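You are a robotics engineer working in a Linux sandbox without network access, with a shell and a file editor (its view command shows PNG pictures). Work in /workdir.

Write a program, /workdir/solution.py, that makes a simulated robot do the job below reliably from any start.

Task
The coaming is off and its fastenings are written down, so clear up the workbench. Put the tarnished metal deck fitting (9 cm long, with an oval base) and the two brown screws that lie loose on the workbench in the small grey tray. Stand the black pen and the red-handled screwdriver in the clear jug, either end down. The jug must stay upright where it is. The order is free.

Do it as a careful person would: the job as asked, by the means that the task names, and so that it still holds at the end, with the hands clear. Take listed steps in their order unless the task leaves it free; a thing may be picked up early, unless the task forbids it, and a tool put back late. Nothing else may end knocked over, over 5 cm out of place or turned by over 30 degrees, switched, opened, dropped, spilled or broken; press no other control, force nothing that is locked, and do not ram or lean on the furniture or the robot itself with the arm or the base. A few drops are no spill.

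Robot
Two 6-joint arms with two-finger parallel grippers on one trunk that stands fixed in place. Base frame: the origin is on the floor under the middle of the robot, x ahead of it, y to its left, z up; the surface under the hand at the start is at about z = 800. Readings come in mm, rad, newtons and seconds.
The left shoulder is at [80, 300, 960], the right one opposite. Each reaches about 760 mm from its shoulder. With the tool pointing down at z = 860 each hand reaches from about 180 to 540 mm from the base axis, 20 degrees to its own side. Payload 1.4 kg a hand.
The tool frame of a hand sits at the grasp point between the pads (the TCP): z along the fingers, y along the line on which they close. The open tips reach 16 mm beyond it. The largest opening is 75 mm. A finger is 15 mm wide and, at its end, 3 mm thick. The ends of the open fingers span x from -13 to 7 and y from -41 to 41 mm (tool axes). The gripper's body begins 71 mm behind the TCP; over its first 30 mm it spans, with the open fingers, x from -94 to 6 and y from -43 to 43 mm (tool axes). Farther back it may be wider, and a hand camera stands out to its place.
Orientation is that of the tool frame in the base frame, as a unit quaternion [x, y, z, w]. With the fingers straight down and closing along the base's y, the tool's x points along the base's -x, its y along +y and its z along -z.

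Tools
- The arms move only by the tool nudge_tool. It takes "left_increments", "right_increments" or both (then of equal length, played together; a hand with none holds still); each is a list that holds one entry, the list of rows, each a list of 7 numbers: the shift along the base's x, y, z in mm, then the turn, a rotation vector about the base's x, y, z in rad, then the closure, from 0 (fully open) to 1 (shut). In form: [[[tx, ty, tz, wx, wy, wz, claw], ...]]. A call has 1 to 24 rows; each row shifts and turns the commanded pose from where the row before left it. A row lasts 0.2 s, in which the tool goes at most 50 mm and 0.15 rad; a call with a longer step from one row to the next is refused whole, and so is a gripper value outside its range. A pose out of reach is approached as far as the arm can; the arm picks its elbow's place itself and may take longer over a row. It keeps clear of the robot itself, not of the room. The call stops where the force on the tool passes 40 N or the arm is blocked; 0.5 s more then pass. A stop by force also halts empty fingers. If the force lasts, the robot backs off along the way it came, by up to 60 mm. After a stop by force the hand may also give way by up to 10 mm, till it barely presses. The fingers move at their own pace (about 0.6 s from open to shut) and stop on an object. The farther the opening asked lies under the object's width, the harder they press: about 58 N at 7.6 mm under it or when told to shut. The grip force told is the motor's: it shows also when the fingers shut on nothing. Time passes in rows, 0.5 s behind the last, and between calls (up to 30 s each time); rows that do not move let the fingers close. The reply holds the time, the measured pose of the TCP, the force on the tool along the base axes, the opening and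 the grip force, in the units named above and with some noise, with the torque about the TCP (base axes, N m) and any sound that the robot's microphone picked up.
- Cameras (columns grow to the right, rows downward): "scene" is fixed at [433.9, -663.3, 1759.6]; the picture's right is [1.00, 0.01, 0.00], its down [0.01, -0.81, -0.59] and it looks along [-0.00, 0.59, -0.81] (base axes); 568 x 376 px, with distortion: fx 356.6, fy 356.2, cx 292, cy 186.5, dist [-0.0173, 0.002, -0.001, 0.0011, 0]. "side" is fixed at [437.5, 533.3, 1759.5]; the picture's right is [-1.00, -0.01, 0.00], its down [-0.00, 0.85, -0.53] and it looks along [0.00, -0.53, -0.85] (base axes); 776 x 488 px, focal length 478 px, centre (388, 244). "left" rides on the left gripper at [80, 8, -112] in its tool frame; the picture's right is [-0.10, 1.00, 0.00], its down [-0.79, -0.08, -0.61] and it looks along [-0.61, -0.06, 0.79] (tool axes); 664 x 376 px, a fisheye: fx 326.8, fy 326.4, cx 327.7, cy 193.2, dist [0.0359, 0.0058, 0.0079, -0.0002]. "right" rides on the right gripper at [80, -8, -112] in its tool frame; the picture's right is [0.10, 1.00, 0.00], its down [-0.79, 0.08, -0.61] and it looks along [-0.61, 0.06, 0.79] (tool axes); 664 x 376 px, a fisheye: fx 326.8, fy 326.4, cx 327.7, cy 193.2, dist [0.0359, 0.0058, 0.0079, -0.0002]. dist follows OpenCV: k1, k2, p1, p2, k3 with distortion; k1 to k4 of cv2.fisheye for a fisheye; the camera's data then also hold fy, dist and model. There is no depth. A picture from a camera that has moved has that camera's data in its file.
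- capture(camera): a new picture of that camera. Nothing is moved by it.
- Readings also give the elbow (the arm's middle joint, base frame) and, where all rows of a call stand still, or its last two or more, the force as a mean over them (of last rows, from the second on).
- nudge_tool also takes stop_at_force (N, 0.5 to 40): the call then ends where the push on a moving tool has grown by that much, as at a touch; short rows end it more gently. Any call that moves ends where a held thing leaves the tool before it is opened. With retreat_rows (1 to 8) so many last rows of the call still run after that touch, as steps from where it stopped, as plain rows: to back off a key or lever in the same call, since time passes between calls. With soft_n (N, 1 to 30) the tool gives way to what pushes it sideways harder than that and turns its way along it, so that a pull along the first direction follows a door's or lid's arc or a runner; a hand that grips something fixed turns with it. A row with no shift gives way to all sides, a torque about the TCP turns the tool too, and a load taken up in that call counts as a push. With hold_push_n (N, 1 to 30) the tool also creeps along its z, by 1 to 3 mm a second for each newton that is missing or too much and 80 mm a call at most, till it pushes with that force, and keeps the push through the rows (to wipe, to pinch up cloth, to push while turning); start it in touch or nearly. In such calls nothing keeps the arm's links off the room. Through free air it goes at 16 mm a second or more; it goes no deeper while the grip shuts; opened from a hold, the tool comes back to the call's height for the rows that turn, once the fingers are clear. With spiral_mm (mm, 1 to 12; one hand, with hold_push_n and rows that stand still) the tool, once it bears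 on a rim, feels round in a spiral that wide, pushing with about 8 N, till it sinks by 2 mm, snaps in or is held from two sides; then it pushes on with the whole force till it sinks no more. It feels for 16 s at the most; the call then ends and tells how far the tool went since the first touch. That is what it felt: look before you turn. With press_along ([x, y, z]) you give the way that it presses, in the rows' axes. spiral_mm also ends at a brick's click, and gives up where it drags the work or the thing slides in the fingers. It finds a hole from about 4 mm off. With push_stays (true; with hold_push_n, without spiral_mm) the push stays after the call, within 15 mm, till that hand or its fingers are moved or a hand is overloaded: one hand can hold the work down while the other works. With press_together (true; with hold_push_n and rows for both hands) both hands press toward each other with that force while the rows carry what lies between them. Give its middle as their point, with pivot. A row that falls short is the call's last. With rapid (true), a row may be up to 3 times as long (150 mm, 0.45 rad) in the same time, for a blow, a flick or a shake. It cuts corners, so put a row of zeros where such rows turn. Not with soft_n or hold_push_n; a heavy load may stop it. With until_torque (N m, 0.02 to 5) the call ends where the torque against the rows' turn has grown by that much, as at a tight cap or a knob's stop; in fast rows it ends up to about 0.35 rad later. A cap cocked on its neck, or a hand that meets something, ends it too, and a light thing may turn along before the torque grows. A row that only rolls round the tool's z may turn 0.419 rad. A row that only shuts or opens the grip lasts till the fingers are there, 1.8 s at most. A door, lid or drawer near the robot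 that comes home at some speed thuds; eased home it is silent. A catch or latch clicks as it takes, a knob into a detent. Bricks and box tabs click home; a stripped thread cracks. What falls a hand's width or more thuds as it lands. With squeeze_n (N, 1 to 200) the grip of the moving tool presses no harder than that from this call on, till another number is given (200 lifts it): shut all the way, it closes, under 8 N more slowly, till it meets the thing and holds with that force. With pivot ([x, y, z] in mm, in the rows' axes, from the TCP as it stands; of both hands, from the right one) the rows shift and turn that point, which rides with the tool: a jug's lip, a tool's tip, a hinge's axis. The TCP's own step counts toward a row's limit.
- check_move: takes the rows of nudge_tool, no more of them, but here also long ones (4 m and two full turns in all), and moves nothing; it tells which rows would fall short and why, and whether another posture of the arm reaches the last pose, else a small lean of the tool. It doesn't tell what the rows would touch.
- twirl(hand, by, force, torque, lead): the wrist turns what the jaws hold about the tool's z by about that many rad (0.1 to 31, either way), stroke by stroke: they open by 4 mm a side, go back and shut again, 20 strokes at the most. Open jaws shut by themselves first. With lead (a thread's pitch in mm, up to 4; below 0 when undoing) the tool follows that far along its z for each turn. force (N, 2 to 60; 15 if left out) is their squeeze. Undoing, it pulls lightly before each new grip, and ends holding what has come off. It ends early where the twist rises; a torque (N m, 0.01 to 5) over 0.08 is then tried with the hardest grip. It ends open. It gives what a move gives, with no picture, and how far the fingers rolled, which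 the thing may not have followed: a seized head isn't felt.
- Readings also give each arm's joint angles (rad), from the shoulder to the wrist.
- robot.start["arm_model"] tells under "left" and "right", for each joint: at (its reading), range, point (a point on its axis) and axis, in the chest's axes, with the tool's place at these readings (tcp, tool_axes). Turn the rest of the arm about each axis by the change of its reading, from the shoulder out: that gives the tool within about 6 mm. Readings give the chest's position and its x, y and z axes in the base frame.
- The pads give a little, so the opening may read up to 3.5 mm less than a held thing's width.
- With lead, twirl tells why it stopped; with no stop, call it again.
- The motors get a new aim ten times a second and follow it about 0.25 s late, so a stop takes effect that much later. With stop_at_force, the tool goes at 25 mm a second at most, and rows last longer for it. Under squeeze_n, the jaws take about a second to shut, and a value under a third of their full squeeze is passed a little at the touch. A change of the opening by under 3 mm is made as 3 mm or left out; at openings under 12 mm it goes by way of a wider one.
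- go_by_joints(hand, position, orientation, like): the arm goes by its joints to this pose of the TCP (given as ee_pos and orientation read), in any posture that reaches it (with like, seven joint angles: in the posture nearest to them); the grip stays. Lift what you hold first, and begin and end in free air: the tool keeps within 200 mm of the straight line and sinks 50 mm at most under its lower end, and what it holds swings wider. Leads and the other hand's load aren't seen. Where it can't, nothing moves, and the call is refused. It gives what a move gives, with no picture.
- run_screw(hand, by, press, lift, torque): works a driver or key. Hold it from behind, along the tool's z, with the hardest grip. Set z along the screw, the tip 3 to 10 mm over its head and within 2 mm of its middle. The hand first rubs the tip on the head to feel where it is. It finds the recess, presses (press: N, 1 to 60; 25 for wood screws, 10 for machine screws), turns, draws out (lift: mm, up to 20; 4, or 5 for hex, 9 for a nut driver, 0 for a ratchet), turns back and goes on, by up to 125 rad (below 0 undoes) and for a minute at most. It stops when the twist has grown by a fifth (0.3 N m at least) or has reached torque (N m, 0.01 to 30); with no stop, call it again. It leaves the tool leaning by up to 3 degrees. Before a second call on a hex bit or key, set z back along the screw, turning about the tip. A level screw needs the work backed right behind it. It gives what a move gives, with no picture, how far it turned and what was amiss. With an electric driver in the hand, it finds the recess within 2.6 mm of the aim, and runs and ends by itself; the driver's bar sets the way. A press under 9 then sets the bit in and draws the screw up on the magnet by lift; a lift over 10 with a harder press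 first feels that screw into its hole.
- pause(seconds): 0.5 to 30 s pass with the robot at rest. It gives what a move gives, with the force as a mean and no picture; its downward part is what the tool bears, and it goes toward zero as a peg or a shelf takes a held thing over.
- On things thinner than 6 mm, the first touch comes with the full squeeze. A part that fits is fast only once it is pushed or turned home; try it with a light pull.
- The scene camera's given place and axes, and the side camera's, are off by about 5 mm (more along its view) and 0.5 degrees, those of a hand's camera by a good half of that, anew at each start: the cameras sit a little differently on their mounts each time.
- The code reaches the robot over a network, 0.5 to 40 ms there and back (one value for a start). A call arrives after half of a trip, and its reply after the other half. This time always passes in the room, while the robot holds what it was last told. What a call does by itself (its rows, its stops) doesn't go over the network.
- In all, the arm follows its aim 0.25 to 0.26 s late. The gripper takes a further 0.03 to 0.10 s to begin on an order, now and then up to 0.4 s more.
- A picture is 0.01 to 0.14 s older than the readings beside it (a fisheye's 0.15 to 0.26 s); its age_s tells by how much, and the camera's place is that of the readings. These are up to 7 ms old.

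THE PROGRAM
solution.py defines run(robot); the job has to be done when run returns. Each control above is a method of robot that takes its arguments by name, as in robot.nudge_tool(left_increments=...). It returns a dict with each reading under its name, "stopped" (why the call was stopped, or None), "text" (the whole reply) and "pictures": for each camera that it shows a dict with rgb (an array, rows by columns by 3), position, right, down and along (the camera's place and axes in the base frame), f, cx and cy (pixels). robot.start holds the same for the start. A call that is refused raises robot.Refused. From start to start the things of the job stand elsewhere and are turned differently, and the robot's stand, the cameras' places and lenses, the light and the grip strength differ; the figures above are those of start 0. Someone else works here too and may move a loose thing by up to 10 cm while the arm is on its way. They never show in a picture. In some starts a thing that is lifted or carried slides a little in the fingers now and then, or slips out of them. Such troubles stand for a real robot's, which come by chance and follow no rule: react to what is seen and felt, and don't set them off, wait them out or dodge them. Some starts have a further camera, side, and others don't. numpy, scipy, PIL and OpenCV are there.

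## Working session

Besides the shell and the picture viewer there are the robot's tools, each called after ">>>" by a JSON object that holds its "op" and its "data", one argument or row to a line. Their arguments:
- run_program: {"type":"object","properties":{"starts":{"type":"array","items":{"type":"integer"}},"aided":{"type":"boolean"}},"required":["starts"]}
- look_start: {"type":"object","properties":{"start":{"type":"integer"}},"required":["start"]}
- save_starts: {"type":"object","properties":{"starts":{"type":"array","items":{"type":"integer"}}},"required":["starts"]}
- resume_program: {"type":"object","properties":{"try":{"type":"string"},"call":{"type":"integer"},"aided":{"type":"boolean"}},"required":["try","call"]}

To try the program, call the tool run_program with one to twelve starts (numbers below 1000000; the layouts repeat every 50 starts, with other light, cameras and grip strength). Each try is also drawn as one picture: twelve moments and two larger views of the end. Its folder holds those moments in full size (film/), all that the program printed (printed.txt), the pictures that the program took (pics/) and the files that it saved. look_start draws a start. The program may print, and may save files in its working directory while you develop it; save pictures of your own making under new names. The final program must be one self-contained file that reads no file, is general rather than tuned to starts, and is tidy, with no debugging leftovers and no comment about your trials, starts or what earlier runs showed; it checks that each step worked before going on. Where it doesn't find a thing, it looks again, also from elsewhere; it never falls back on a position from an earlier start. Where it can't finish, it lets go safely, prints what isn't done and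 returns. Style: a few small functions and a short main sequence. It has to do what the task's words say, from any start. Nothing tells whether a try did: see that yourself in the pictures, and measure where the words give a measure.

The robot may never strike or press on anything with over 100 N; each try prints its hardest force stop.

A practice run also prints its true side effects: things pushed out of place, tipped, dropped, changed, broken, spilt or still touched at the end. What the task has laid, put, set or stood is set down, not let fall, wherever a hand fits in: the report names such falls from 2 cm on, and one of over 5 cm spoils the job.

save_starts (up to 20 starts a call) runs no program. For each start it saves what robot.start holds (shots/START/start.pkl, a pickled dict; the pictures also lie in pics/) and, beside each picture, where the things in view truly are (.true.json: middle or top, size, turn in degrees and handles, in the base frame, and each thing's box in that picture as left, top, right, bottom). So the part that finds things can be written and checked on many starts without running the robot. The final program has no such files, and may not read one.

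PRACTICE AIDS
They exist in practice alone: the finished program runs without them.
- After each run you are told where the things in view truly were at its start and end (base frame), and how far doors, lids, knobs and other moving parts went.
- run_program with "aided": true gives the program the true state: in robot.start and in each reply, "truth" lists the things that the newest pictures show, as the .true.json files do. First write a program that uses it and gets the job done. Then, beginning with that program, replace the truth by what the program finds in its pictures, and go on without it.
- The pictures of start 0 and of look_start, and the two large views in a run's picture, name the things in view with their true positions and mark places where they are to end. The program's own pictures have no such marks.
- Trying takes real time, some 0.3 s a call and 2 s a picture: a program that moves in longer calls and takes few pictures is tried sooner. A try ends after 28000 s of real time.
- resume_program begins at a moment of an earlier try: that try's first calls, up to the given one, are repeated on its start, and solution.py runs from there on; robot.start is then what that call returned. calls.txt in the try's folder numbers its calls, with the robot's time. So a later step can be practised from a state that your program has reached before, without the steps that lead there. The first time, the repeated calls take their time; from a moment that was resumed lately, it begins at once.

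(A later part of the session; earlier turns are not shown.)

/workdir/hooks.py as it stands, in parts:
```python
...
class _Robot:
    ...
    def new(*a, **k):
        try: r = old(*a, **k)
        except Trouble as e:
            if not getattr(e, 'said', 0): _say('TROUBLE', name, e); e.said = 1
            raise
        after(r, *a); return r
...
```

```bash
cd /workdir && cat src/c_find.py src/d_plan.py
```

```text
# ---------------------------------------------------------------- finding things

def mosaic(views, cue, points):
    """The mean of a cue over the views that show each point."""
    samples = [view.cue(cue, points) for view in views]
    return sum(values * seen for values, seen in samples) / (sum(np.float32(seen) for _, seen in samples) + 0.01)


def oval(x, y, length, width):
    return np.hypot(np.maximum(np.abs(x) - (length - width) / 2, 0), y) - width / 2


def edge_distance(thing, x, y):
    """How far points, in the thing's own axes, lie outside its footprint."""
    if thing.kind == "tray":
        return np.maximum(np.abs(x) - thing.length / 2, np.abs(y) - thing.width / 2)
    return oval(x, y, thing.length, thing.width)


def band(distance, inner, outer):
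    """Weights that average over the points between two distances from an edge."""
    weights = ramp(distance, inner - 1, inner + 1) * ramp(distance, outer + 1, outer - 1)
    return weights / weights.sum()


def contour(edge, level, weight):
    """Weights for edges in the picture that run along this one."""
    along_x, along_y = np.gradient(edge)
    ways = weight * band(edge, -1.5, 1.5) * np.exp(2j * np.arctan2(along_y, along_x))
    return ("straight", level, ways.real), ("slanted", level, ways.imag)


def pattern(thing, x, y):
    """What the thing looks like: weights for cues, each on a level above the bench."""
    edge = edge_distance(thing, x, y)
    if thing.kind == "tray":
        return [("blue", level, 0.8 * (band(edge, -10, 0) - band(edge, 0, 10))) for level in (2, 31)]
    if thing.kind == "jug":
        return [("pale", 6, 2 * (band(edge, -28, -15) - band(edge, -13, -4))), ("odd", 6, -0.7 * band(edge, -8, 4)),
                *contour(edge + 13, 3, 1)]
    if thing.kind == "screwdriver":
        handle, shaft = oval(x + 21, y, 91, 25), oval(x - 46, y, 38, 6)
        return [("red", 13, band(handle, -13, 0) - band(handle, 1, 10)),
                ("pale", 13, 0.4 * (band(shaft, -4, 0) - band(shaft, 3, 8)))]
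    if thing.kind == "pen":
        edge = np.maximum(np.abs(y) - np.interp(x, [-20, 35, 54, 66], [5.7, 5, 3, 0]), np.abs(x) - 66)
        return [("black", 6, band(edge, -8, 0) - band(edge, 1, 7)), ("odd", 6, -0.4 * band(edge, 8, 18)),
                *contour(edge, 6, 1)]
    if thing.kind == "fitting":
        edge = np.maximum.reduce([np.abs(x) - 43, np.abs(y) - 14, 0.7 * (np.abs(x) + np.abs(y) - 46)])  # its base plate
        return [("odd", 4, 0.8 * band(edge, -18, 0) - 0.3 * band(edge, 1, 10) - band(edge, 15, 35)),
                ("odd", 24, 0.2 * band(oval(x, y, 50, 30), -15, 0)), ("olive", 4, 0.6 * band(edge, -18, 0)),
                *contour(edge, 3, 1.5)]
    return [("brown", 4, band(edge, -6, -1) - band(edge, 2, 7)), ("odd", 4, -0.4 * band(edge, 8, 16))]


def best_match(thing, views, others, bench, centre, reach, cell, yaws):
    """The best score of the thing's pattern near the centre, on the bench and apart from the others, and its pose."""
    corner, end = np.clip([np.subtract(centre, reach), np.add(centre, reach)], *bench)
    span = np.maximum(end - corner, 2 * cell)
    border = int((thing.length / 2 + 36) / cell)
    spots = grid(cell, 0, [-border * cell] * 2, [(2 * border + 0.5) * cell] * 2)
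    points = grid(cell, BENCH, np.subtract(corner, border * cell), np.add(span, 2 * border * cell))
    on_bench = (points[..., 0] > bench[0][0] + 4) & (points[..., 0] < bench[1][0] - 4)
    images = [on_bench * mosaic(views, cue, points + np.float32([0, 0, level]))
              for cue, level, _ in pattern(thing, *spots.T[:2])]
    points = points[border:-border, border:-border]
    taken, found = gaps_to(others, points) < 10, []
    for yaw in yaws:
        layers = pattern(thing, *np.moveaxis(carry(frame(yaw=-yaw), spots), -1, 0)[:2])
        score = sum(cv2.matchTemplate(image, np.float32(weights), cv2.TM_CCORR)
                    for image, (_, _, weights) in zip(images, layers))
        score[taken] = -1
        best = np.unravel_index(score.argmax(), score.shape)
        found.append((score[best], frame(*points[best][:2], BENCH + thing.level, yaw)))
    return max(found, key=lambda entry: entry[0])


def gaps_to(things, points):
    """Distance of points on the bench from the nearest of the things."""
    gaps = np.full(points.shape[:-1], np.inf)
    for thing in things:
        x, y, _ = np.moveaxis(carry(np.linalg.inv(frame(*thing.pose[:3, 3], heading(thing.pose))), points), -1, 0)
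        gaps = np.minimum(gaps, edge_distance(thing, x, y))
    return gaps


def heading(pose):
    return np.arctan2(pose[1, 0], pose[0, 0])


def locate(thing, views, others, bench, centre=(0, 0), reach=1000):
    """The score and pose of the thing's best match: first roughly, then finely."""
    turn = {"jug": 0.1, "pen": 2 * np.pi, "screwdriver": 2 * np.pi}.get(thing.kind, np.pi)
    step = 0.1 if thing.kind == "pen" else 0.2
    _, pose = best_match(thing, views, others, bench, centre, reach, 2, np.arange(0, turn, step))
    yaws = heading(pose) + np.add.outer([0, np.pi] if turn > np.pi else 0, np.linspace(-step, step, 9))
    reach = 48 if thing.kind == "screwdriver" else 14  # turned round its handle, it has its middle elsewhere
    return best_match(thing, views, others, bench, pose[:2, 3], reach, 1, yaws.ravel())


def handle_direction(pose, views):
    """Where round the jug at this pose the views show an upright bar of colder colour than what lies behind it."""
    turns, z = np.meshgrid(np.radians(np.arange(360)), np.arange(35, 125, 3))
    points = pose[:3, 3] + np.stack([94 * np.cos(turns), 94 * np.sin(turns), z], -1)
    total, count = 0, 60
    for view in views:
        across = np.cross([0, 0, 1], points - view.eye)
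        across /= np.linalg.norm(across, axis=-1, keepdims=True)
        cold, seen = zip(*[view.cue("cold", points + step * across) for step in (-13, -3, 3, 13)])
        bar = ramp((cold[1] + cold[2]) / 2 - np.maximum(cold[0], cold[3]), 0, 0.05)
        total, count = total + (bar * np.all(seen, 0)).sum(0), count + np.all(seen, 0).sum(0)
    return np.radians(ndimage.gaussian_filter1d(total / count, 3, mode="wrap").argmax())


def bench_extent(odd):
    """The x of the bench's near and far edges, from the map of what isn't wood."""
    rows, _ = ndimage.label(ndimage.median_filter(np.median(odd[:, 200:-200], 1), 21) < 0.3)
    x = CORNER[0] + 2 * np.flatnonzero(rows == np.bincount(rows)[1:].argmax() + 1)
    return x[0], x[-1]


def crispness(view, frames, edge):
    """For each frame, the contrast across an edge (points, each with a small step outward) and its mirror image."""
    points, outward = np.split(np.r_[edge, edge * [1, -1, 1, 1, -1, 1]], 2, axis=1)
    inside, outside = [view.sample(view.smooth, carry(frames, points + side * outward))[0] for side in (-1, 1)]
    return np.tanh(np.linalg.norm(np.log((inside + 20.0) / (outside + 20.0)), axis=-1) / 0.7).mean(1)


def finger_shift(view, pose, gap):
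    """How far, in the tool's axes, the edges of the open fingers appear from their place."""
    edge = along([(6, 14, -27, 0, 1, 0), (6, 7, -8, 0, 1, 0), (6, 3, 13, 1, 1, 1), (6, 0, 13, 1, -1, 1),
                  (-6, 0, 13, 0, -1, 0), (-13, 0, 5, 0, -1, 0), (-30, 0, -18, 0, -1, 0)], 2)
    edge = edge * [1, 1, 1, 0.8, 0.8, 0.8] + [0, gap, 0, 0, 0, 0]
    return search(lambda *shift: np.square(shift).sum(0) / 40**2 - crispness(view, pose @ frame(*shift), edge),
                  [(-10, 10)] * 3)[0]


def seen_grip(view, thing, grip):
    """The grip on a thing that should be held by its blunt end. Sagged in the fingers, it looks narrower."""
    profile = {"pen": [(-58, 5.7), (-13, 5.7), (-12, 5.1), (18, 5.1)],
               "screwdriver": [(-58, 13.3), (1, 13.3), (12, 10.3), (17, 10.8)]}[thing.kind]
    side = along([(x, y, 0, 0, 0.4, 0) for x, y in profile], 1.5)
    end = along([(-66, y, 0, -1.5, 0, 0) for y in (0, thing.width / 4)], 1)

    def held(sag, slide=0, aside=0, yaw=0):
        return frame(0, aside, 10, yaw, 0, -sag) @ frame(z=-10) @ np.linalg.inv(grip) @ frame(slide)

    def cost(*values):
        frames = offset(tool_at(view.hand, view.joints), view.error) @ held(*values)
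        return np.abs(values[0]) / 8 - crispness(view, frames, side) - crispness(view, frames, end)

    play = [(-12, 16), (-3, 3), (-0.06, 0.06)]
    (_, kept), (values, sagged) = search(cost, [(-0.1, 0.1), *play]), search(cost, [(0.1, 1), *play])
    require(min(kept, sagged) < -1.15, f"the {thing.kind} isn't held by its end")
    return np.linalg.inv(held(0.85 * values[0])) if sagged < kept - 0.04 else grip


# ---------------------------------------------------------------- planning

IMPOSSIBLE = 1000
HOVER = 70
LIDS = {"tray": np.array([(-20, 0, -13, 45), (20, 0, -13, 45)]), "jug": np.array([(0, 0, 95, 60)])}


def outline(thing):
    """Balls (x, y, z, radius) that outline the thing in its own frame."""
    l, w = thing.length / 2, thing.width / 2
    if thing.kind == "tray":
        return along([(x * (l - 2), y * (w - 2), 30, 2) for x, y in ((1, 1), (1, -1), (-1, -1), (-1, 1), (1, 1))], 2)
    if thing.kind == "jug":
        rim = [((w - 2) * np.cos(turn), (w - 2) * np.sin(turn), 143, 2) for turn in np.linspace(0, 2 * np.pi, 150)]
        return np.r_[rim, along([(w + 10, 0, 125, 11), (w + 35, 0, 125, 11)], 5)]
    body = along([(w - l, 0, 0, w), (l - w, 0, 0, w)], 8)
    return np.r_[body, body + [0, 0, 28, -3]] if thing.kind == "fitting" else body


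class Room:
    """What the arm has to keep off: a height map, kept as one distance map for each height."""

    def __init__(self, things, clutter=False, hollow=None):
        tops = np.zeros((SPAN / 2).astype(int), np.float32) + np.float32(BENCH + 48) * clutter
        tops[:10] = BENCH + 240  # the robot's own trunk
        balls = [ball for thing in things for ball in carry_balls(thing.pose, outline(thing))]
        for thing in things:
            if thing.goal is None and thing is not hollow:
                balls += list(carry_balls(thing.pose, LIDS[thing.kind]))
        for x, y, z, radius in sorted(balls, key=lambda ball: ball[2] + ball[3]):
            cell = np.round(([x, y] - CORNER) / 2).astype(int)
            cv2.circle(tops, cell[::-1].tolist(), round(radius / 2), 16 * round((z + radius + 4) / 16), -1)
        self.tops = np.unique(tops)[1:]
        self.gaps = 2 * np.dstack([cv2.distanceTransform(np.uint8(tops < top), cv2.DIST_L2, 5) for top in self.tops])

    def clearance(self, balls):
        cells = np.round((balls[..., :2] - CORNER) / 2).clip(0, SPAN / 2 - 1).astype(int)
        above = np.maximum(np.float32(balls[..., 2:3]) - self.tops, 0)
        return (np.sqrt((self.gaps[cells[..., 0], cells[..., 1]]**2 + above**2).min(-1)) - balls[..., 3]).min(-1)

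    def free_air(self, balls):
        return np.minimum(self.clearance(balls), (balls[..., 2] - balls[..., 3]).min(-1) - BENCH)


def shortfall(value, needed, wanted):
    """No cost from the wanted value up, 10 at the needed one, IMPOSSIBLE below it."""
    lack = np.maximum(wanted - value, 0) / (wanted - needed)
    return np.where(lack > 1, IMPOSSIBLE * lack, 10 * lack**2)


def above(poses, rise=HOVER, back=0):
    """Tool poses raised, and drawn back along the fingers."""
    return frame(z=rise) @ poses @ frame(z=-back)


def descent_cost(arm, room, poses, opening, *approach):
    """How hard it is to come down to these tool poses, and to go straight up again."""
    joints = arm.joints(poses)
    reach = np.minimum.reduce([slack(joints), *(slack(arm.joints(above(poses, *way))) for way in {(), approach})])
    balls = hand_balls(poses, joints, opening)
    behind = balls[..., np.r_[HAND_BALLS[:, 2] < -30, [True] * len(SIDE_MOTOR)], :]  # all but the fingertips
    over_bench = (behind[..., 2] - behind[..., 3]).min(-1) - BENCH
    return shortfall(reach, 0.03, 0.3) + shortfall(room.clearance(balls), 3, 18) + shortfall(over_bench, 10, 24)


def grip_bounds(thing, to_stand):
    """Ranges of a grip's place along the thing, side, tilt, lean, skew and opening."""
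    end, opening = 12 - thing.length / 2, (thing.width + 12, min(thing.width + 40, 74))
    if to_stand:  # by its blunt end and tilted back, so that it sticks far out of the fingers
        return [(end, end + 4), (1, 1), (-0.45, -0.2), (-0.25, 0.25), (-0.15, 0.15), opening]
    place = {"screw": (0, 0), "fitting": (-10, 10), "pen": (end + 5, 35), "screwdriver": (end + 5, 0)}[thing.kind]
    return [place, (0, 1), (-0.3, 0.75), (-0.35, 0.35), (-0.8, 0.8), opening]


def picking(arm, room, thing, pose, place, side, tilt, lean, skew, opening):
    """Tool poses that pick up the thing at this pose, the grips (tool in the thing's frame), and their cost."""
    grips = tool(place, 0, 0, np.pi * np.round(side), tilt, lean) @ frame(z=-14)
    tips = carry(grips, [(x, y * (thing.width / 2 + 2), 16) for x in (-6, 6) for y in (-1, 1)])
    grips = frame(z=-thing.level - tips[..., 2].min(-1)) @ grips
    poses = pose @ frame(place, yaw=skew) @ frame(-place) @ grips
    upright, square = {"fitting": (0.09, 0.28), "screw": (0.14, 0.25)}.get(thing.kind, (0.17, 0.35))
    awkward = (lean / upright)**2 + (skew / square)**2 + (tilt / 0.5)**2 + (3 * place / thing.length)**2
    return poses, grips, awkward + descent_cost(arm, room, poses, opening)


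def lying(thing, x, y, floor, yaw, lean, pitch):
    """Poses in which the thing just touches the floor, and what its slope costs."""
    raised = (thing.length * np.abs(np.sin(pitch)) + thing.width * np.abs(np.sin(lean))) / 2
    return frame(x, y, floor + thing.level + raised, yaw, lean, pitch), (raised / 3.5)**2


# A spot is a way to put a thing down: the poses it allows and their cost, how the hand approaches (see `above`),
# and how much higher than planned the thing may land.

class InTray:
    """Screws go to one corner of the tray, which leaves room for the fitting."""
    bounds = [(-50, 50), (-30, 30), (-np.pi, np.pi), (-0.4, 0.4), (-0.5, 0.5)]
    approach, leeway, to_stand, is_goal = (), 20, False, True

    def poses(self, thing, x, y, *turns):
        poses, cost = lying(thing, x, y, 2, *turns)
        return thing.goal.pose @ poses, cost + (thing.kind == "screw") * (65 - x - y) / 6


class InJug:
    """Tip down on the jug's floor and slanted toward the nearest wall, so that the thing comes to lean steeply.

    The first thing leans to one side of the arm's reach, which leaves room for the second on the other.
    """
    bounds = [(-np.pi, np.pi), (-10, 22), (0.1, 0.3), (2, 4.3)]
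    approach, leeway, to_stand, is_goal = (158, 62), 35, True, True

    def __init__(self, ahead, contents):
        self.avoid, self.gap = (heading(contents[0].pose) + np.pi, 1.5) if contents else (ahead, 0.9)

    def poses(self, thing, bearing, radius, slant, spin):
        tips = frame(*thing.goal.pose[:2, 3], BENCH + 6, bearing) @ frame(radius, pitch=slant)
        near = np.maximum(self.gap - np.arccos(np.cos(bearing - self.avoid)), 0)
        cost = ((9 - radius) / 5)**2 + ((0.24 - slant) / 0.06)**2 + (near / 0.18)**2
        return tips @ frame(yaw=spin, pitch=np.pi / 2) @ frame(-thing.length / 2), cost


class OnBench:
    """A stop on the way, from where the arm nearest to the goal gets a good grip."""
    bounds = [(260, 560), (-450, 450), (-np.pi, np.pi), (-0.3, 0.3), (-0.5, 1), (0, 1)]
    approach, leeway, to_stand, is_goal = (), 25, False, False

    def __init__(self, next_arm, room):
        self.next_arm, self.room = next_arm, room

    def poses(self, thing, x, y, yaw, lean, pitch, side):
        poses, cost = lying(thing, x, y, BENCH, yaw, lean, pitch**3)  # steep only if the grip leaves no choice
        grip = (12 - thing.length / 2, 1, -0.42) if thing.goal.kind == "jug" else (0, side, 0.2)
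        rest = frame(x, y, BENCH + thing.level, yaw)
        again = picking(self.next_arm, self.room, thing, rest, *grip, 0, 0, thing.width + 36)[2]
        crowded = shortfall(self.room.clearance(carry_balls(poses, outline(thing))), 15, 50)
        return poses, 14 * (1 + thing.moves) + cost + again + crowded


def putting(arm, room, contents, thing, grips, spot, *values):
    """Tool poses that put the gripped thing down at the spot, and their cost. The goal's contents may be touched."""
    poses, cost = spot.poses(thing, *values)
    load, tools, opening = carry_balls(poses, outline(thing)), poses @ grips, thing.width + 10
    tips = carry_balls(tools, np.array([(0, -opening / 2, 9, 7), (0, opening / 2, 9, 7)]))
    crowded = np.minimum(contents.clearance(load), contents.clearance(tips))
    cost = cost + shortfall(room.clearance(load), 1, 10) + 5 * ramp(crowded, 8, -12)
    return tools, cost + descent_cost(arm, room, tools, opening, *spot.approach)


def plan_look(arm, room, rest, thing, next_pose, wide):
    """A tool pose near the next one from which the hand's camera sees the thing, past the fingers and their load."""
    wanted = 400 if wide else 145 + thing.length * (1 if thing.goal else 1.4)
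    aside = 0.5 * (arm.load is not None)

    def poses(yaw, tilt, lean, distance, down, across):
        ray = frame(pitch=-down) @ frame(lean=across) @ frame(z=distance)
        return tool(*thing.pose[:3, 3], yaw, tilt, lean) @ frame(*-(CAMERA + ray[..., :3, 3]).T)

    def cost(*values):
        tools = poses(*values)
        joints, sight = arm.joints(tools), carry(tools, [CAMERA])[:, 0] - thing.pose[:3, 3]
        ray = thing.pose[:3, 3] + [0, 0, 8] + sight[:, None] * np.linspace(0, 1, 25)[:, None]
        hidden = ramp(rest.clearance(np.dstack([ray, np.zeros(ray.shape[:2])])), 15, 0)
        slant = np.linalg.norm(sight[:, :2], axis=1) / sight[:, 2]
        distance, down, across = values[3:]
        framing = ((down - 0.38) / 0.06)**2 + ((np.abs(across) - aside) / 0.15)**2 + ((distance - wanted) / 25)**2
        return (shortfall(slack(joints), 0.03, 0.2) + shortfall(room.free_air(arm.balls(tools, joints)), 15, 45)
                + 10 * hidden + 2 * slant**2 + framing + 2 * ((joints - arm.joints(next_pose))**2).sum(1))

    bounds = [(-np.pi, np.pi), (-0.5, 0.8), (-0.4, 0.4), (150, 480), (0.2, 0.5), (-0.7, 0.7)]
    values, least = search(cost, bounds, 12, 150)
    require(least < IMPOSSIBLE, f"there is no view of the {thing.kind}")
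    return poses(*values)


def plan_route(arm, room, start, end):
    """Joint angles along a curve from start to end that bends up or aside as far as the room asks."""
    t = np.linspace(0, 1, 25)[:, None]

    def curves(*bends):
        first, second = np.moveaxis(np.reshape(np.transpose(bends), (-1, 2, 1, 6)), 1, 0)
        return start + t * (end - start) + 3 * t * (1 - t) * ((1 - t) * first + t * second)

    def free_air(joints):
        flat = joints.reshape(-1, 6)
        return room.free_air(arm.balls(arm.poses(flat), flat)).reshape(len(joints), -1)

    def cost(*bends):
        joints = curves(*bends)
        tight = (np.maximum(45 - free_air(joints), 0)**3).mean(1) / 1000
        return tight + np.square(bends).sum(0) + IMPOSSIBLE * np.maximum(0.02 - slack(joints[:, 1:]).min(1), 0)

    bends = np.zeros(12)
    if cost(*bends[:, None])[0] > 0.2:
        bends = search(cost, [(-0.4, 0.4), (-0.9, 0.1), (-0.6, 0.6), (-0.8, 0.5), (-0.2, 0.2), (0, 0)] * 2, 8, 40)[0]
    free = free_air(curves(*bends))[0]
    require(free.min() >= min(0, free[0], free[-1]), "there is no free way")
    return curves(*bends)[0]
```

```bash
cd /workdir && cat src/e_act.py; cat hooks.py; cat build.sh; ls runs/027_start108 runs/027_start108/pics | head -100
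```

```text
# ---------------------------------------------------------------- one arm

class Arm:
    """Moves in true poses: what its camera's views have shown about the errors of its readings is made up for."""

    def __init__(self, robot, hand):
        self.robot, self.hand, self.reading = robot, hand, robot.start
        self.aim, self.opening, self.load, self.grip = self.read(), self.width(), None, None
        self.learn([])
        first = View(robot.start["pictures"][hand], hand, solve(hand, self.aim))
        self.mount_error = finger_shift(first, self.aim, self.opening / 2)

    def read(self):
        pose = frame(*self.reading[f"{self.hand}_ee_pos"])
        pose[:3, :3] = Rotation.from_quat(self.reading[f"{self.hand}_orientation"]).as_matrix()
        return pose

    def width(self):
        return self.reading[f"{self.hand}_gripper_width"]

    def holds(self):
        return self.load is not None and self.width() > 1.2

    def learn(self, views):
        own = [view for view in views if view.hand == self.hand]
        self.postures = np.reshape([view.joints for view in own], (-1, 6))
        self.weights = np.linalg.solve(error_covariance(own), np.ravel([view.error for view in own])) if own else []

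    def errors(self, joints):
        return (error_link(joints.reshape(-1, 6), self.postures) @ self.weights).reshape(joints.shape)

    def joints(self, poses):
        return solve(self.hand, offset(poses, -self.errors(solve(self.hand, poses))))

    def poses(self, joints):
        return offset(tool_at(self.hand, joints), self.errors(joints))

    def pose(self):
        return self.poses(solve(self.hand, self.read()))

    def balls(self, poses, joints):
        if self.load is None:
            return hand_balls(poses, joints, self.opening)
        load = carry_balls(poses @ np.linalg.inv(self.grip), outline(self.load))
        return np.concatenate([hand_balls(poses, joints, self.width()), load], -2)

    def play(self, aims, **options):
        """Send the tool through these poses, as its readings have them; tells whether all of them were played."""
        closure = float(np.clip(1 - self.opening / 75, 0, 1))
        for first in range(0, len(aims), 24):
            part = aims[first:first + 24]
            rows = [[*np.roll(change(a, b), 3).tolist(), closure] for a, b in zip([self.aim, *part], part)]
            self.reading = self.robot.nudge_tool(**{f"{self.hand}_increments": [rows]}, **options)
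            self.aim, stopped = part[-1], self.reading["stopped"]
            if stopped or "short by" in self.reading["text"] or apart(self.aim, self.read()) > 60:
                self.aim = self.read()
                require(not stopped or "left the tool" in stopped, stopped)
                return False
        return True

    def follow(self, corners, pace):
        """Go through the corners; where a call is cut short, go on from there."""
        for _ in range(4):
            if self.play(steps(self.hand, [self.aim, *corners], pace)):
                return
            gaps = [apart(self.aim, corner) for corner in corners]
            if gaps[-1] < 25:
                return
            corners = corners[min(np.argmin(gaps) + 1, len(corners) - 1):]
        raise Trouble(f"the {self.hand} arm falls short")

    def travel(self, room, pose):
        self.follow(tool_at(self.hand, plan_route(self, room, solve(self.hand, self.aim), self.joints(pose))), 35)

    def sink(self, depth):
        """Creep down till the tool bears on something, or has gone about that deep."""
        bottom = self.read()[2, 3] - depth
        while True:
            self.aim = self.read()
            self.play([self.aim] * 5, hold_push_n=3, press_along=[0, 0, -1])
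            sunk, self.aim = self.aim[2, 3] - self.read()[2, 3], self.read()
            if sunk < 3 or self.aim[2, 3] < bottom:
                return

    def touch_down(self, pose):
        """Go straight down till something is touched near this pose; tells how far above the pose that was."""
        for height in (45, 20):
            self.follow([tool_at(self.hand, self.joints(above(pose, height)))], 14)
            self.aim = self.read()  # the next move makes up for the arm's lag
        self.sink(self.pose()[2, 3] - pose[2, 3] + 10)
        return self.pose()[2, 3] - pose[2, 3]

    def set_fingers(self, opening):
        self.opening = opening
        self.play([self.aim] * 3)

    def lifted(self, height):
        """The aim, raised. Against the joints' friction, straight up takes an outward aim."""
        outward = frame(yaw=solve(self.hand, self.aim)[0])[:2, 0]
        return frame(*outward * height / 4, height) @ self.aim

    def rise(self, height=HOVER, back=0):
        """Go straight up, and then also back along the fingers."""
        self.follow([self.lifted(24), above(self.lifted(24), height - 9, back)], 16)
        self.aim = offset(self.aim, change(self.aim, self.read()) / 2)  # half the gap is the lag on the way down

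    def let_go(self, back=0):
        """Take the arm's weight off the load, so that the hand doesn't drop as it opens; then open and rise."""
        reach = np.linalg.norm(self.aim[:2, 3] - SHOULDERS[self.hand][:2])
        self.play([self.lifted(reach / 42)] * 2)
        self.load = None
        self.set_fingers(self.width() + 14)
        self.rise(HOVER, back)

    def view(self):
        self.reading = self.robot.pause(seconds=0.5)
        joints = solve(self.hand, self.read())
        picture = self.robot.capture(camera=self.hand)["pictures"][self.hand]
        picture = dict(picture, position=picture["position"] - self.read()[:3, :3] @ self.mount_error)
        return View(picture, self.hand, joints, self.width(), self.errors(joints))


# ---------------------------------------------------------------- the job

SURE = {"tray": 0.4, "screwdriver": 0.5, "jug": 0.28, "pen": 0.52, "fitting": 0.6, "screw": 0.28}  # least scores
LOOKOUTS = (470, 330, -1.05, 0.35), (450, 170, -0.26, 0.25), (300, 100, -0.44, 0.04), (270, 290, 0, 0), (290, 440, 0, 0)


class Job:
    """What is known about the bench, and the steps that clear it."""

    def __init__(self, robot):
        self.robot, self.views, self.clutter = robot, [], False
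        self.arms = [Arm(robot, hand) for hand in SIDE]
        tray, jug = Thing("tray", 130, 90, 0), Thing("jug", 120, 120, 0)
        self.loose = [Thing("screw", 37, 10, 4, tray), Thing("screw", 37, 10, 4, tray),
                      Thing("fitting", 86, 35, 3, tray),
                      Thing("pen", 132, 12, 5.5, jug), Thing("screwdriver", 133, 26, 13, jug)]
        self.things = [tray, jug, *self.loose]

    def others(self, thing=None):
        return [other for other in self.things if other is not thing and other.pose is not None and not other.done]

    def room(self, without=None):
        return Room(self.others(without), self.clutter)

    def nearest_arm(self, thing):
        return min(self.arms, key=lambda arm: abs(thing.pose[1, 3] - SHOULDERS[arm.hand][1]))

    def park(self, arms):
        for arm in arms:
            pose = tool(290, 440 * SIDE[arm.hand], 1005)
            if np.linalg.norm(arm.pose()[:3, 3] - pose[:3, 3]) > 40:
                arm.travel(self.room(), pose)

    def keep(self, views):
        self.views += views
        for arm in self.arms:
            arm.learn(self.views)

    def look_round(self):
        """Views of the whole bench, from above everything that stands on it; from other places each time."""
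        self.park(self.arms)
        views, turn = [], RANDOM.uniform(0, 0.3) * bool(self.views)
        for arm in self.arms:
            arm.opening, side = 0, SIDE[arm.hand]
            for x, y, yaw, tilt in LOOKOUTS:
                arm.travel(Room([]), tool(x, y * side, 1005, (yaw + turn) * side, tilt))
                views.append(arm.view())
        for camera in sorted(set(self.robot.start["pictures"]) - set(SIDE)):
            views.append(View(self.robot.capture(camera=camera)["pictures"][camera]))
        register(views, self.views[:12], 160)
        for view in views:
            view.find_marks()
        register(views, self.views[:12])
        self.keep(views)
        return views

    def survey(self):
        """Find the goals, what still lies on the bench, and what else is in the way."""
        views = self.look_round()
        odd = mosaic(views, "odd", grid(2, BENCH + 5))
        near, far = bench_extent(odd)
        self.bench, found = [(near, -600), (far, 600)], []
        for thing in sorted(self.things, key=lambda thing: (thing.done, list(SURE).index(thing.kind))):
            score, pose = locate(thing, views, found, self.bench)
            thing.lost = score < SURE[thing.kind] * (1.3 if thing.done else 1)
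            if not thing.lost:
                turn = handle_direction(pose, views) if thing.kind == "jug" else heading(pose)
                thing.pose, thing.done = frame(*pose[:3, 3], turn), False
                found.append(thing)
        points = grid(2, BENCH)
        strange = (odd > 0.6) & (gaps_to(found, points) > 15) & (points[..., 0] < far)
        self.clutter = ndimage.binary_opening(strange, np.ones((11, 11)))
        self.clutter |= (points[..., 0] < near) | (points[..., 0] > far + 18)  # a rail runs behind the bench

    def inspect(self, arm, thing, next_pose):
        """Look closely at the thing's place. If it has been moved, look from farther off, and then closely again."""
        wide = False
        for _ in range(4):
            arm.travel(self.room(), plan_look(arm, self.room(), self.room(thing), thing, next_pose, wide))
            view = arm.view()
            register([view], self.views[:12] + self.views[12:][-6:], 30)
            self.keep([view])
            place, reach = thing.pose[:2, 3], 20 if thing.kind == "jug" else 125
            score, pose = locate(thing, [view], self.others(thing), self.bench, place, reach)
            stayed = np.linalg.norm(pose[:2, 3] - place) < 15
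            seen = score > SURE[thing.kind] * (0.7 if stayed and thing.goal else 1)
            if seen:
                thing.pose = frame(*pose[:3, 3], heading(thing.pose if thing.kind == "jug" else pose))
                if stayed and not wide:
                    return
            elif wide:
                break
            wide = not seen
        thing.lost = True
        raise Trouble(f"the {thing.kind} isn't where it was")

    def destination(self, thing, arm):
        if thing.goal.kind == "tray":
            return InTray()
        x, y = thing.goal.pose[:2, 3] - SHOULDERS[arm.hand][:2]
        return InJug(np.arctan2(y, x), [other for other in self.loose if other.done and other.goal is thing.goal])

    def stopover(self, thing):
        return OnBench(self.nearest_arm(thing.goal), self.room(thing))

    def surroundings(self, thing):
        """What the thing must not touch as it is put down, and what it may."""
        return Room(self.others(thing), self.clutter, thing.goal), Room([other for other in self.loose if other.done])

    def plan_pick(self, thing, arms):
        """The cost, arm, tool pose, grip, opening and spot that bring the thing to its goal, or else nearer to it."""
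        room, surroundings, plans = self.room(), self.surroundings(thing), []
        for arm, spot in [(arm, spot) for arm in arms for spot in (self.destination(thing, arm), self.stopover(thing))]:
            def cost(*values):
                _, grips, pick = picking(arm, room, thing, thing.pose, *values[:6])
                return pick + putting(arm, *surroundings, thing, grips, spot, *values[6:])[1]
            values, least = search(cost, grip_bounds(thing, spot.to_stand) + spot.bounds)
            plans.append((least, arm, *picking(arm, room, thing, thing.pose, *values[:6])[:2], values[5], spot))
        return min(plans, key=lambda plan: plan[0])

    def plan_put(self, arm, spot):
        plan = partial(putting, arm, *self.surroundings(arm.load), arm.load, arm.grip, spot)
        values, least = search(lambda *values: plan(*values)[1], spot.bounds)
        require(least < IMPOSSIBLE, f"there is no room for the {arm.load.kind}")
        return plan(*values)[0]

    def pick(self, thing):
        """Take the thing; tells with which arm, and the spot that the grip is meant for."""
        near = self.nearest_arm(thing), self.nearest_arm(thing.goal)
        _, arm, pose, *_ = self.plan_pick(thing, [arm for arm in self.arms if arm in near])
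        self.park([other for other in self.arms if other is not arm])
        arm.opening = 75
        self.inspect(arm, thing, above(pose))
        cost, _, pose, grip, arm.opening, spot = self.plan_pick(thing, [arm])
        require(cost < IMPOSSIBLE, f"there is no good grip on the {thing.kind}")
        arm.travel(self.room(), above(pose))
        if arm.touch_down(pose) < 22:
            arm.set_fingers(min(arm.opening, thing.width + 12))
            arm.sink(10)  # leaning fingers come off the bench as they close
            arm.load, arm.grip = thing, grip
            arm.set_fingers(0)
        arm.rise()
        require(arm.holds(), f"the {thing.kind} isn't in the fingers")
        thing.pose, thing.lost = None, True
        return arm, spot

    def put(self, arm, spot):
        """Set the arm's load down at the spot, and let go only where it lands about as low as planned."""
        thing = arm.load
        for leeway in spot.leeway + np.array([0, 5, 15]):
            if spot.is_goal:
                self.inspect(arm, thing.goal, above(self.plan_put(arm, spot), *spot.approach))
            if spot.to_stand and arm.holds() and thing.moves < 3:
                arm.grip = seen_grip(self.views[-1], thing, arm.grip)
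            pose = self.plan_put(arm, spot)
            arm.travel(self.room(), above(pose, *spot.approach))
            require(arm.holds(), f"the {thing.kind} has slipped out")
            if arm.touch_down(pose) < leeway or not arm.holds():
                rest = pose @ np.linalg.inv(arm.grip)
                thing.pose = rest if spot.is_goal else frame(*rest[:2, 3], BENCH + thing.level, heading(rest))
                thing.done, thing.lost, thing.moves = spot.is_goal, False, thing.moves + 1
                arm.let_go(*spot.approach[1:])
                return
            arm.follow([tool_at(arm.hand, arm.joints(above(pose, *spot.approach)))], 16)
        raise Trouble(f"the {thing.kind} can't be set down")

    def free_hands(self):
        """Set down what the hands still hold: on a free part of the bench, or else on what lies below."""
        for arm in self.arms:
            for _ in range(2):
                if arm.holds():
                    self.attempt(lambda: self.put(arm, self.stopover(arm.load)))
            if arm.holds():
                self.attempt(lambda: arm.sink(400))
                self.attempt(arm.let_go)
            arm.load = None

    def attempt(self, step):
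        try:
            step()
            return True
        except (Trouble, self.robot.Refused) as trouble:
            print(trouble)
            return False

    def stow(self, thing):
        """Bring the thing to its goal, by way of the bench if it needs another grip."""
        for _ in range(5):
            if not (thing.done or thing.lost or thing.goal.lost):
                self.attempt(lambda: self.put(*self.pick(thing)))
                self.free_hands()


def run(robot):
    job = Job(robot)
    for arm in job.arms:
        job.attempt(lambda: arm.rise(90))
    job.attempt(job.survey)
    for _ in range(4):
        for thing in job.loose:
            job.stow(thing)
        if job.attempt(job.survey) and all(thing.done for thing in job.loose):
            return
    job.attempt(lambda: job.park(job.arms))
    for thing in job.loose:
        if not thing.done:
            print(f"not done: the {thing.kind} isn't known to be in the {thing.goal.kind}")


# ======== dev hooks
import pickle as _pk, time as _tm, traceback as _tb
cv2.setNumThreads(1)
try:
    import ctypes as _ct
        for _fn in ('openblas_set_num_threads', 'openblas_set_num_threads64_', 'scipy_openblas_set_num_threads', 'scipy_openblas_set_num_threads64_'):
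            if hasattr(_ct.CDLL(_l), _fn): getattr(_ct.CDLL(_l), _fn)(1)
except Exception: pass
_LOG, _EV, _S = [], open('events.txt', 'w'), {'known': {}, 'costs': []}
_CALLS = open('moves.txt', 'w')
def _say(*a): print('%6.1f' % _S.get('t', 0), *a, file=_EV, flush=True)
def _f(T): return '(%.0f,%.0f|%.0f)' % (*T[:2, 3], np.degrees(np.arctan2(T[1, 0], T[0, 0])))
def _tf(T): return '(%.0f,%.0f,%.0f|h%.0f t%.0f l%.0f)' % (*T[:3, 3], np.degrees(np.arctan2(-T[0, 1], T[1, 1])), np.degrees(np.arctan2(-T[2, 0], -T[2, 2])), np.degrees(np.arcsin(T[2, 1])))
_NAMES = {'tray': 'screw tray', 'jug': 'measuring jug', 'screw': 'old bronze screw', 'fitting': 'fairlead', 'pen': 'black pen', 'screwdriver': 'red screwdriver'}
def _near(kind, near):
    c = [t for t in _S.get('truth') or [] if t['name'] == _NAMES[kind]]
    return min(c, key=lambda t: np.linalg.norm(np.subtract(t['centre'], near[:3, 3]))) if c else None
def _true(kind, near):
    t = _near(kind, near)
    if not t: return ''
    a = np.radians(t['yaw']); p = np.array(t['centre'][:2]) - 16 * (kind == 'jug') * np.array([np.cos(a), np.sin(a)])
    per = 360 if kind in ('pen', 'screwdriver') else 180
    return 'off(%.0f,%.0f,%.0f) z%.0f' % (*(near[:2, 3] - p), (kind != 'jug') * ((np.degrees(np.arctan2(near[1, 0], near[0, 0]) - a) + 180 * (kind == 'pen') + per / 2) % per - per / 2), t['centre'][2])
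def _moves(truth):
    K = _S['known']
    for t in truth or []:
        old = K.setdefault(t['name'], [])
        if 'centre' not in t: continue
        d = [np.linalg.norm(np.subtract(t['centre'], c)) for c in old]
        if d and min(d) > 4 and len(old) >= sum(u['name'] == t['name'] for u in truth) and _S.get('t', 0) > 45:
            _say('   MOVED', t['name'], np.round(t['centre']), 'by %.0f' % min(d))
        if not d or min(d) > 4: old.append(t['centre'])
class _Robot:
    def __init__(s, r): s.r, s.start, s.Refused = r, r.start, r.Refused; _moves(r.start.get('truth'))
    def __getattr__(s, n):
        def call(**k):
            r = getattr(s.r, n)(**k)
            if 'time_s' in r: _S['t'] = r['time_s']
            if n == 'capture': _S['truth'] = r.get('truth'); _moves(_S['truth'])
            if n != 'capture': print('%.1f' % _S.get('t', 0), n, [(h, len(v[0])) for h, v in k.items() if 'incr' in h], *[(h[0], np.round(r[h + '_ee_pos']).tolist(), np.round(r[h + '_ft_force']).tolist(), r[h + '_gripper_width']) for h in SIDE if h + '_increments' in k], file=_CALLS)
            if r.get('stopped'): _say('STOPPED', r['stopped'])
            for line in r.get('text', '').split('\n'):
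                if any(w in line for w in ('sound', 'thud', 'short', 'reach', 'click', 'heard')): _say('TEXT', line[:200])
            return r
        return call
def _wrap(owner, name, after):
    old = owner[name] if isinstance(owner, dict) else getattr(owner, name)
    def new(*a, **k):
        try: r = old(*a, **k)
        except Trouble as e:
            if not getattr(e, 'said', 0): _say('TROUBLE', name, e); e.said = 1
            raise
        after(r, *a); return r
    if isinstance(owner, dict): owner[name] = new
    else: setattr(owner, name, new)
_vi = View.__init__
def _view_init(s, *a, **k):
    _vi(s, *a, **k); s.args = a[:4]; s.truth = _S.get('truth'); s.t = _S.get('t'); s.guess = s.error; s.held = None; _LOG.append(s)
View.__init__ = _view_init
def _av(v, arm):
    if arm.load is not None:
        v.held = (arm.load.kind, arm.grip, arm.read())
        P = arm.pose() @ np.linalg.inv(arm.grip); t = _near(arm.load.kind, P)
        if t: _say('  held v%d' % _LOG.index(v), arm.load.kind, 'w', arm.width(), 'true centre in planned frame', carry(np.linalg.inv(P), [t['centre']])[0].round())
_wrap(Arm, 'view', _av)
_FINDS = []
def _loc(r, th, views, others, *a):
    _FINDS.append((th.kind, [_LOG.index(v) for v in views], r, [(o.kind, o.pose) for o in others], a))
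    e = views[0].error - views[0].guess
    _say('find', th.kind, 'v%d' % _LOG.index(views[0]), '%.2f' % r[0], _f(r[1]), 'done' if th.done else _true(th.kind, r[1]), 'reg %.1fdeg %.1fmm' % (np.degrees(np.linalg.norm(e[:3])), np.linalg.norm(e[3:])) if len(views) == 1 else '')
_wrap(globals(), 'locate', _loc)
_wrap(globals(), 'search', lambda r, *a: _S['costs'].append(round(float(r[1]), 1)))
def _pp(r, job, th, arms): _say('plan_pick', th.kind, r[1].hand, _tf(r[2]), 'open %.0f' % r[4], type(r[5]).__name__, _S['costs'][-2 * len(arms):]); _S['costs'] = []
_wrap(Job, 'plan_pick', _pp)
_wrap(Job, 'plan_put', lambda r, job, arm, spot: _say('plan_put', type(spot).__name__, _tf(r), _S['costs'][-1], 'clear %.0f' % job.surroundings(arm.load)[0].clearance(hand_balls(r, arm.joints(r), arm.load.width + 10))))
_wrap(Arm, 'touch_down', lambda r, arm, pose: _say('  touch high %.1f' % r, 'miss', change(pose, arm.pose())[3:5].round(1), np.degrees(change(pose, arm.pose())[:3]).round(1), 'Fz', arm.reading[arm.hand + '_ft_force'][2], 'w', arm.width()))
def _td(r, arm, pose):
    if arm.load is not None:
        arm.robot.capture(camera='scene'); P = arm.pose() @ np.linalg.inv(arm.grip); t = _near(arm.load.kind, P)
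        if t: _say('  landed', arm.load.kind, 'true-est', np.subtract(t['centre'], P[:3, 3]).round(), 'z', t['centre'][2], 'tilt', t.get('tilt'))
_wrap(Arm, 'touch_down', _td)
_otd = Arm.touch_down
def _pre(arm, pose):
    if arm.load is not None and arm.load.goal.kind == 'jug' and pose[2, 3] > 880:
        arm.robot.capture(camera='scene'); P = arm.pose() @ np.linalg.inv(arm.grip); t = _near(arm.load.kind, P)
        if t: _say('  hover est-plan %.0f' % (arm.pose()[2, 3] - pose[2, 3] - 190), 'true foot over rim', t['foot_top_z'][0] - 945, 'true-est', np.subtract(t['centre'], P[:3, 3]).round())
    return _otd(arm, pose)
Arm.touch_down = _pre
_wrap(Arm, 'sink', lambda r, arm, d: d == 10 and _say('  resink z %.1f' % arm.pose()[2, 3]))
_wrap(Arm, 'set_fingers', lambda r, arm, o: _say('  grip %.0f -> w %.1f f %.0f' % (o, arm.width(), arm.reading[arm.hand + '_grip_force'])))
_wrap(Arm, 'rise', lambda r, arm, *h: _say('  rose w %.1f z %.0f' % (arm.width(), arm.pose()[2, 3])))
def _fo(r, arm, *a):
    c = change(arm.aim, arm.read())
    if np.linalg.norm(c[3:]) > 32 or np.linalg.norm(c[:3]) > 0.08: _say('  LAG', c[3:].round(), np.degrees(c[:3]).round())
_wrap(Arm, 'follow', _fo)
def _pr(r, arm, room, *a):
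    fr = room.free_air(arm.balls(arm.poses(r), r))
    if fr.min() < 15: _say('  route free %.0f (%.0f,%.0f)' % (fr.min(), fr[0], fr[-1]))
_wrap(globals(), 'plan_route', _pr)
for _n in ('pick', 'put', 'survey', 'inspect', 'park'): _wrap(Job, _n, lambda *a: None)
_wrap(globals(), 'seen_grip', lambda r, v, th, g: _say('  sag %.0f' % np.degrees(np.linalg.norm(change(g, r)[:3])), 'score', _S['costs'][-2:]))
_wrap(globals(), 'finger_shift', lambda r, *a: _say('mount', r.round(1)))
def _lg(r, arm, *a):
    arm.robot.capture(camera='scene'); _say('  after', [(t['name'][-6:], t.get('tilt'), t['centre'][2]) for t in _S.get('truth') or [] if t['name'] in ('black pen', 'red screwdriver') and t['centre'][2] > 830])
_wrap(Arm, 'let_go', _lg)
_run = run
def run(robot):
    t0 = _tm.process_time()
    try: _run(_Robot(robot))
    finally:
        _CALLS.close()
        _say('end cpu %.0f' % (_tm.process_time() - t0))
        _say('maxrss', __import__('resource').getrusage(0).ru_maxrss // 1000)
        _pk.dump(([(*(list(v.args) + [None, None, 0])[:4], v.error) if len(v.args) > 1 else (v.args[0], None, None, 0, v.error) for v in _LOG], [(v.t, v.truth, v.held) for v in _LOG], _FINDS), open('log.pkl', 'wb'))
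#!/bin/sh
cd /workdir; cat src/a_geo.py src/b_view.py src/c_find.py src/d_plan.py src/e_act.py > solution.py
[ "$1" = final ] || cat hooks.py >> solution.py
runs/027_start108:
calls.txt
film
film.png
pics
printed.txt
solution.py

runs/027_start108/pics:
000_left.json
000_left.png
000_right.json
000_right.png
000_scene.json
000_scene.png
000_side.json
000_side.png
009_left.json
009_left.png
013_left.json
013_left.png
016_left.json
016_left.png
020_left.json
020_left.png
023_left.json
023_left.png
027_right.json
027_right.png
030_right.json
030_right.png
034_right.json
034_right.png
037_right.json
037_right.png
041_right.json
041_right.png
042_scene.json
042_scene.png
043_side.json
043_side.png
047_left.json
047_left.png
064_left.json
064_left.png
079_left.json
079_left.png
095_left.json
095_left.png
108_left.json
108_left.png
124_left.json
124_left.png
140_right.json
140_right.png
166_right.json
166_right.png
180_right.json
180_right.png
194_right.json
194_right.png
207_right.json
207_right.png
219_left.json
219_left.png
223_left.json
223_left.png
226_left.json
226_left.png
229_left.json
229_left.png
232_left.json
232_left.png
235_right.json
235_right.png
238_right.json
238_right.png
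242_right.json
242_right.png
245_right.json
245_right.png
248_right.json
248_right.png
249_scene.json
249_scene.png
250_side.json
250_side.png
```

View /workdir/runs/027_start108/film.png

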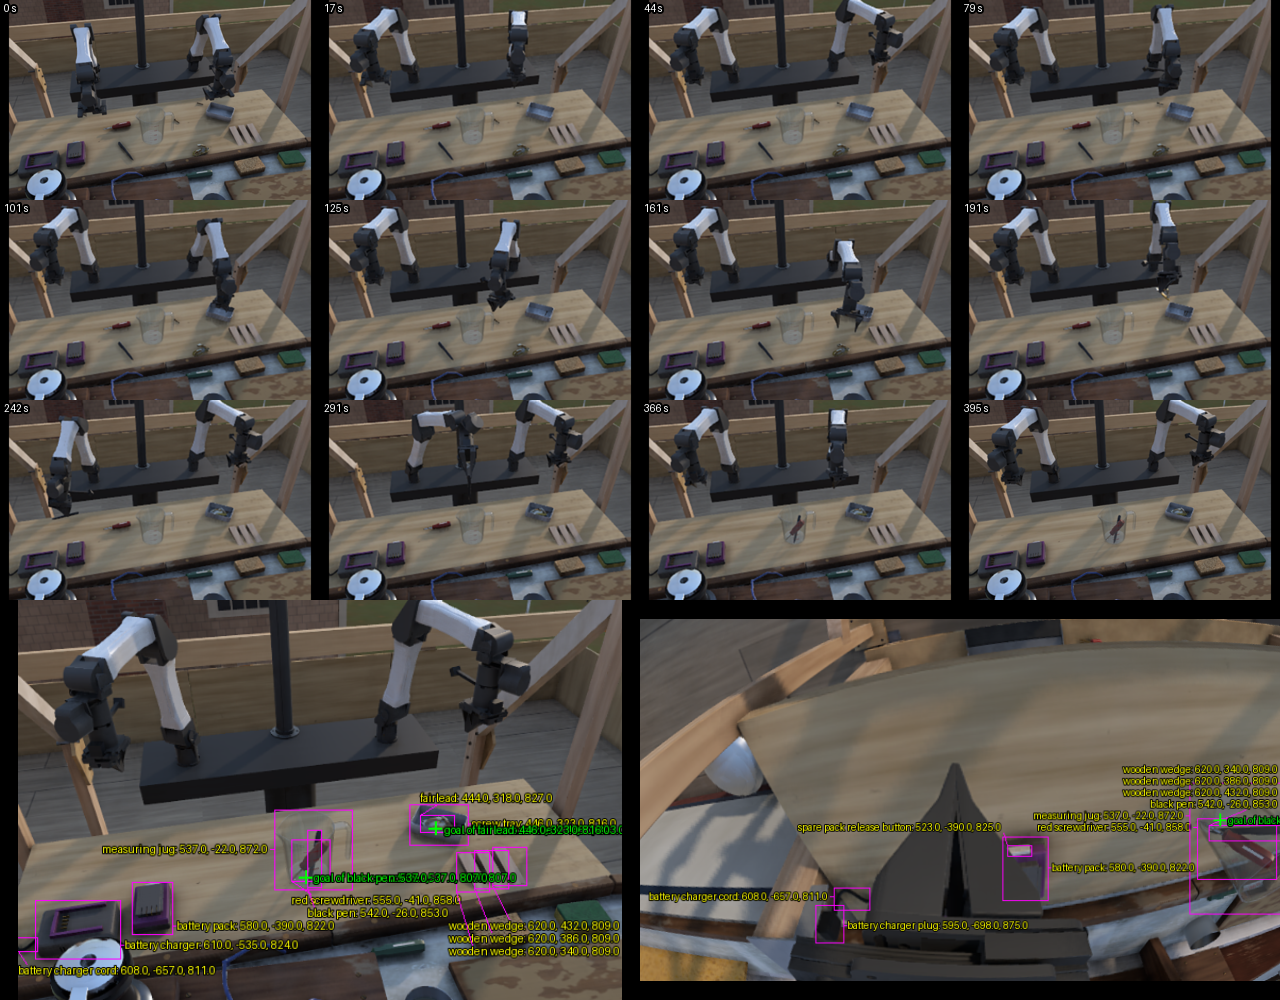

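```bash
cd /workdir && ls runs/027_start108/film; cat runs/027_start108/printed.txt; ls runs/027_start115/pics | grep png | tr '\n' ' '; cat runs/027_start115/printed.txt; sed -n 135,220p runs/027_start108/calls.txt | cut -c1-160
```

```text
00_0s.png
01_17s.png
02_44s.png
03_79s.png
04_101s.png
05_125s.png
06_161s.png
07_191s.png
08_242s.png
09_291s.png
10_366s.png
11_395s.png
000_left.png 000_right.png 000_scene.png 000_side.png 009_left.png 013_left.png 016_left.png 020_left.png 023_left.png 027_right.png 030_right.png 034_right.png 037_right.png 041_right.png 042_scene.png 043_side.png 047_left.png 063_left.png 079_left.png 095_left.png 109_left.png 124_left.png 139_right.png 154_right.png 168_right.png 182_right.png 185_right.png 211_right.png 225_right.png 238_left.png 241_left.png 244_left.png 248_left.png 251_left.png 254_right.png 257_right.png 260_right.png 263_right.png 267_right.png 268_scene.png 269_side.png the screwdriver isn't in the fingers
135 260.4 s nudge_tool
136 262.2 s nudge_tool
137 263.2 s pause
138 263.2 s capture
139 268.0 s nudge_tool
140 269.0 s nudge_tool
141 269.9 s nudge_tool
142 271.5 s nudge_tool
143 273.0 s nudge_tool
144 274.6 s nudge_tool
145 275.9 s nudge_tool
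146 277.4 s nudge_tool
147 278.8 s nudge_tool
148 280.5 s nudge_tool
149 284.4 s nudge_tool
150 285.4 s pause
151 285.4 s capture
152 291.1 s nudge_tool
153 294.6 s nudge_tool
154 295.8 s nudge_tool
155 297.3 s nudge_tool
156 299.1 s nudge_tool
157 300.6 s nudge_tool
158 301.6 s nudge_tool
159 304.2 s nudge_tool
160 306.5 s nudge_tool
161 315.6 s nudge_tool
162 316.7 s pause
163 316.7 s capture
164 322.6 s nudge_tool
165 323.5 s nudge_tool
166 324.5 s nudge_tool
167 326.0 s nudge_tool
168 327.6 s nudge_tool
169 328.9 s nudge_tool
170 330.5 s nudge_tool
171 331.8 s nudge_tool
172 333.6 s nudge_tool
173 338.5 s nudge_tool
174 339.5 s pause
175 339.5 s capture
176 344.8 s nudge_tool
177 348.2 s nudge_tool
178 349.1 s nudge_tool
179 350.7 s nudge_tool
180 351.6 s nudge_tool
181 353.0 s nudge_tool
182 355.3 s nudge_tool
183 359.1 s nudge_tool
184 361.5 s nudge_tool
185 362.6 s pause
186 362.6 s capture
187 365.6 s nudge_tool
188 366.6 s pause
189 366.7 s capture
190 368.9 s nudge_tool
191 369.9 s pause
192 369.9 s capture
193 372.3 s nudge_tool
194 373.3 s pause
195 373.3 s capture
196 375.4 s nudge_tool
197 376.4 s pause
198 376.4 s capture
199 379.4 s nudge_tool
200 380.4 s pause
201 380.4 s capture
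202 383.3 s nudge_tool
203 384.3 s pause
204 384.4 s capture
205 386.5 s nudge_tool
206 387.5 s pause
207 387.6 s capture
208 389.8 s nudge_tool
209 390.8 s pause
210 390.9 s capture
211 392.9 s nudge_tool
212 393.9 s pause
213 393.9 s capture
214 394.5 s capture
215 395.0 s capture
```

```bash
cd /workdir && python3 - <<'E'
from PIL import Image
ims=[]
for r,names in (('108',['180_right','194_right','207_right','226_left']),('115',['168_right','182_right','225_right','244_left'])):
    for n in names:
        ims.append(Image.open(f'runs/027_start{r}/pics/{n}.png').convert('RGB'))
W,H=ims[0].size
m=Image.new('RGB',(2*W,4*H))
for i,im in enumerate(ims): m.paste(im,((i//4)*W,(i%4)*H))
m.save('cache2/m108.png')
E
./build.sh
```

```text
(no output)
```

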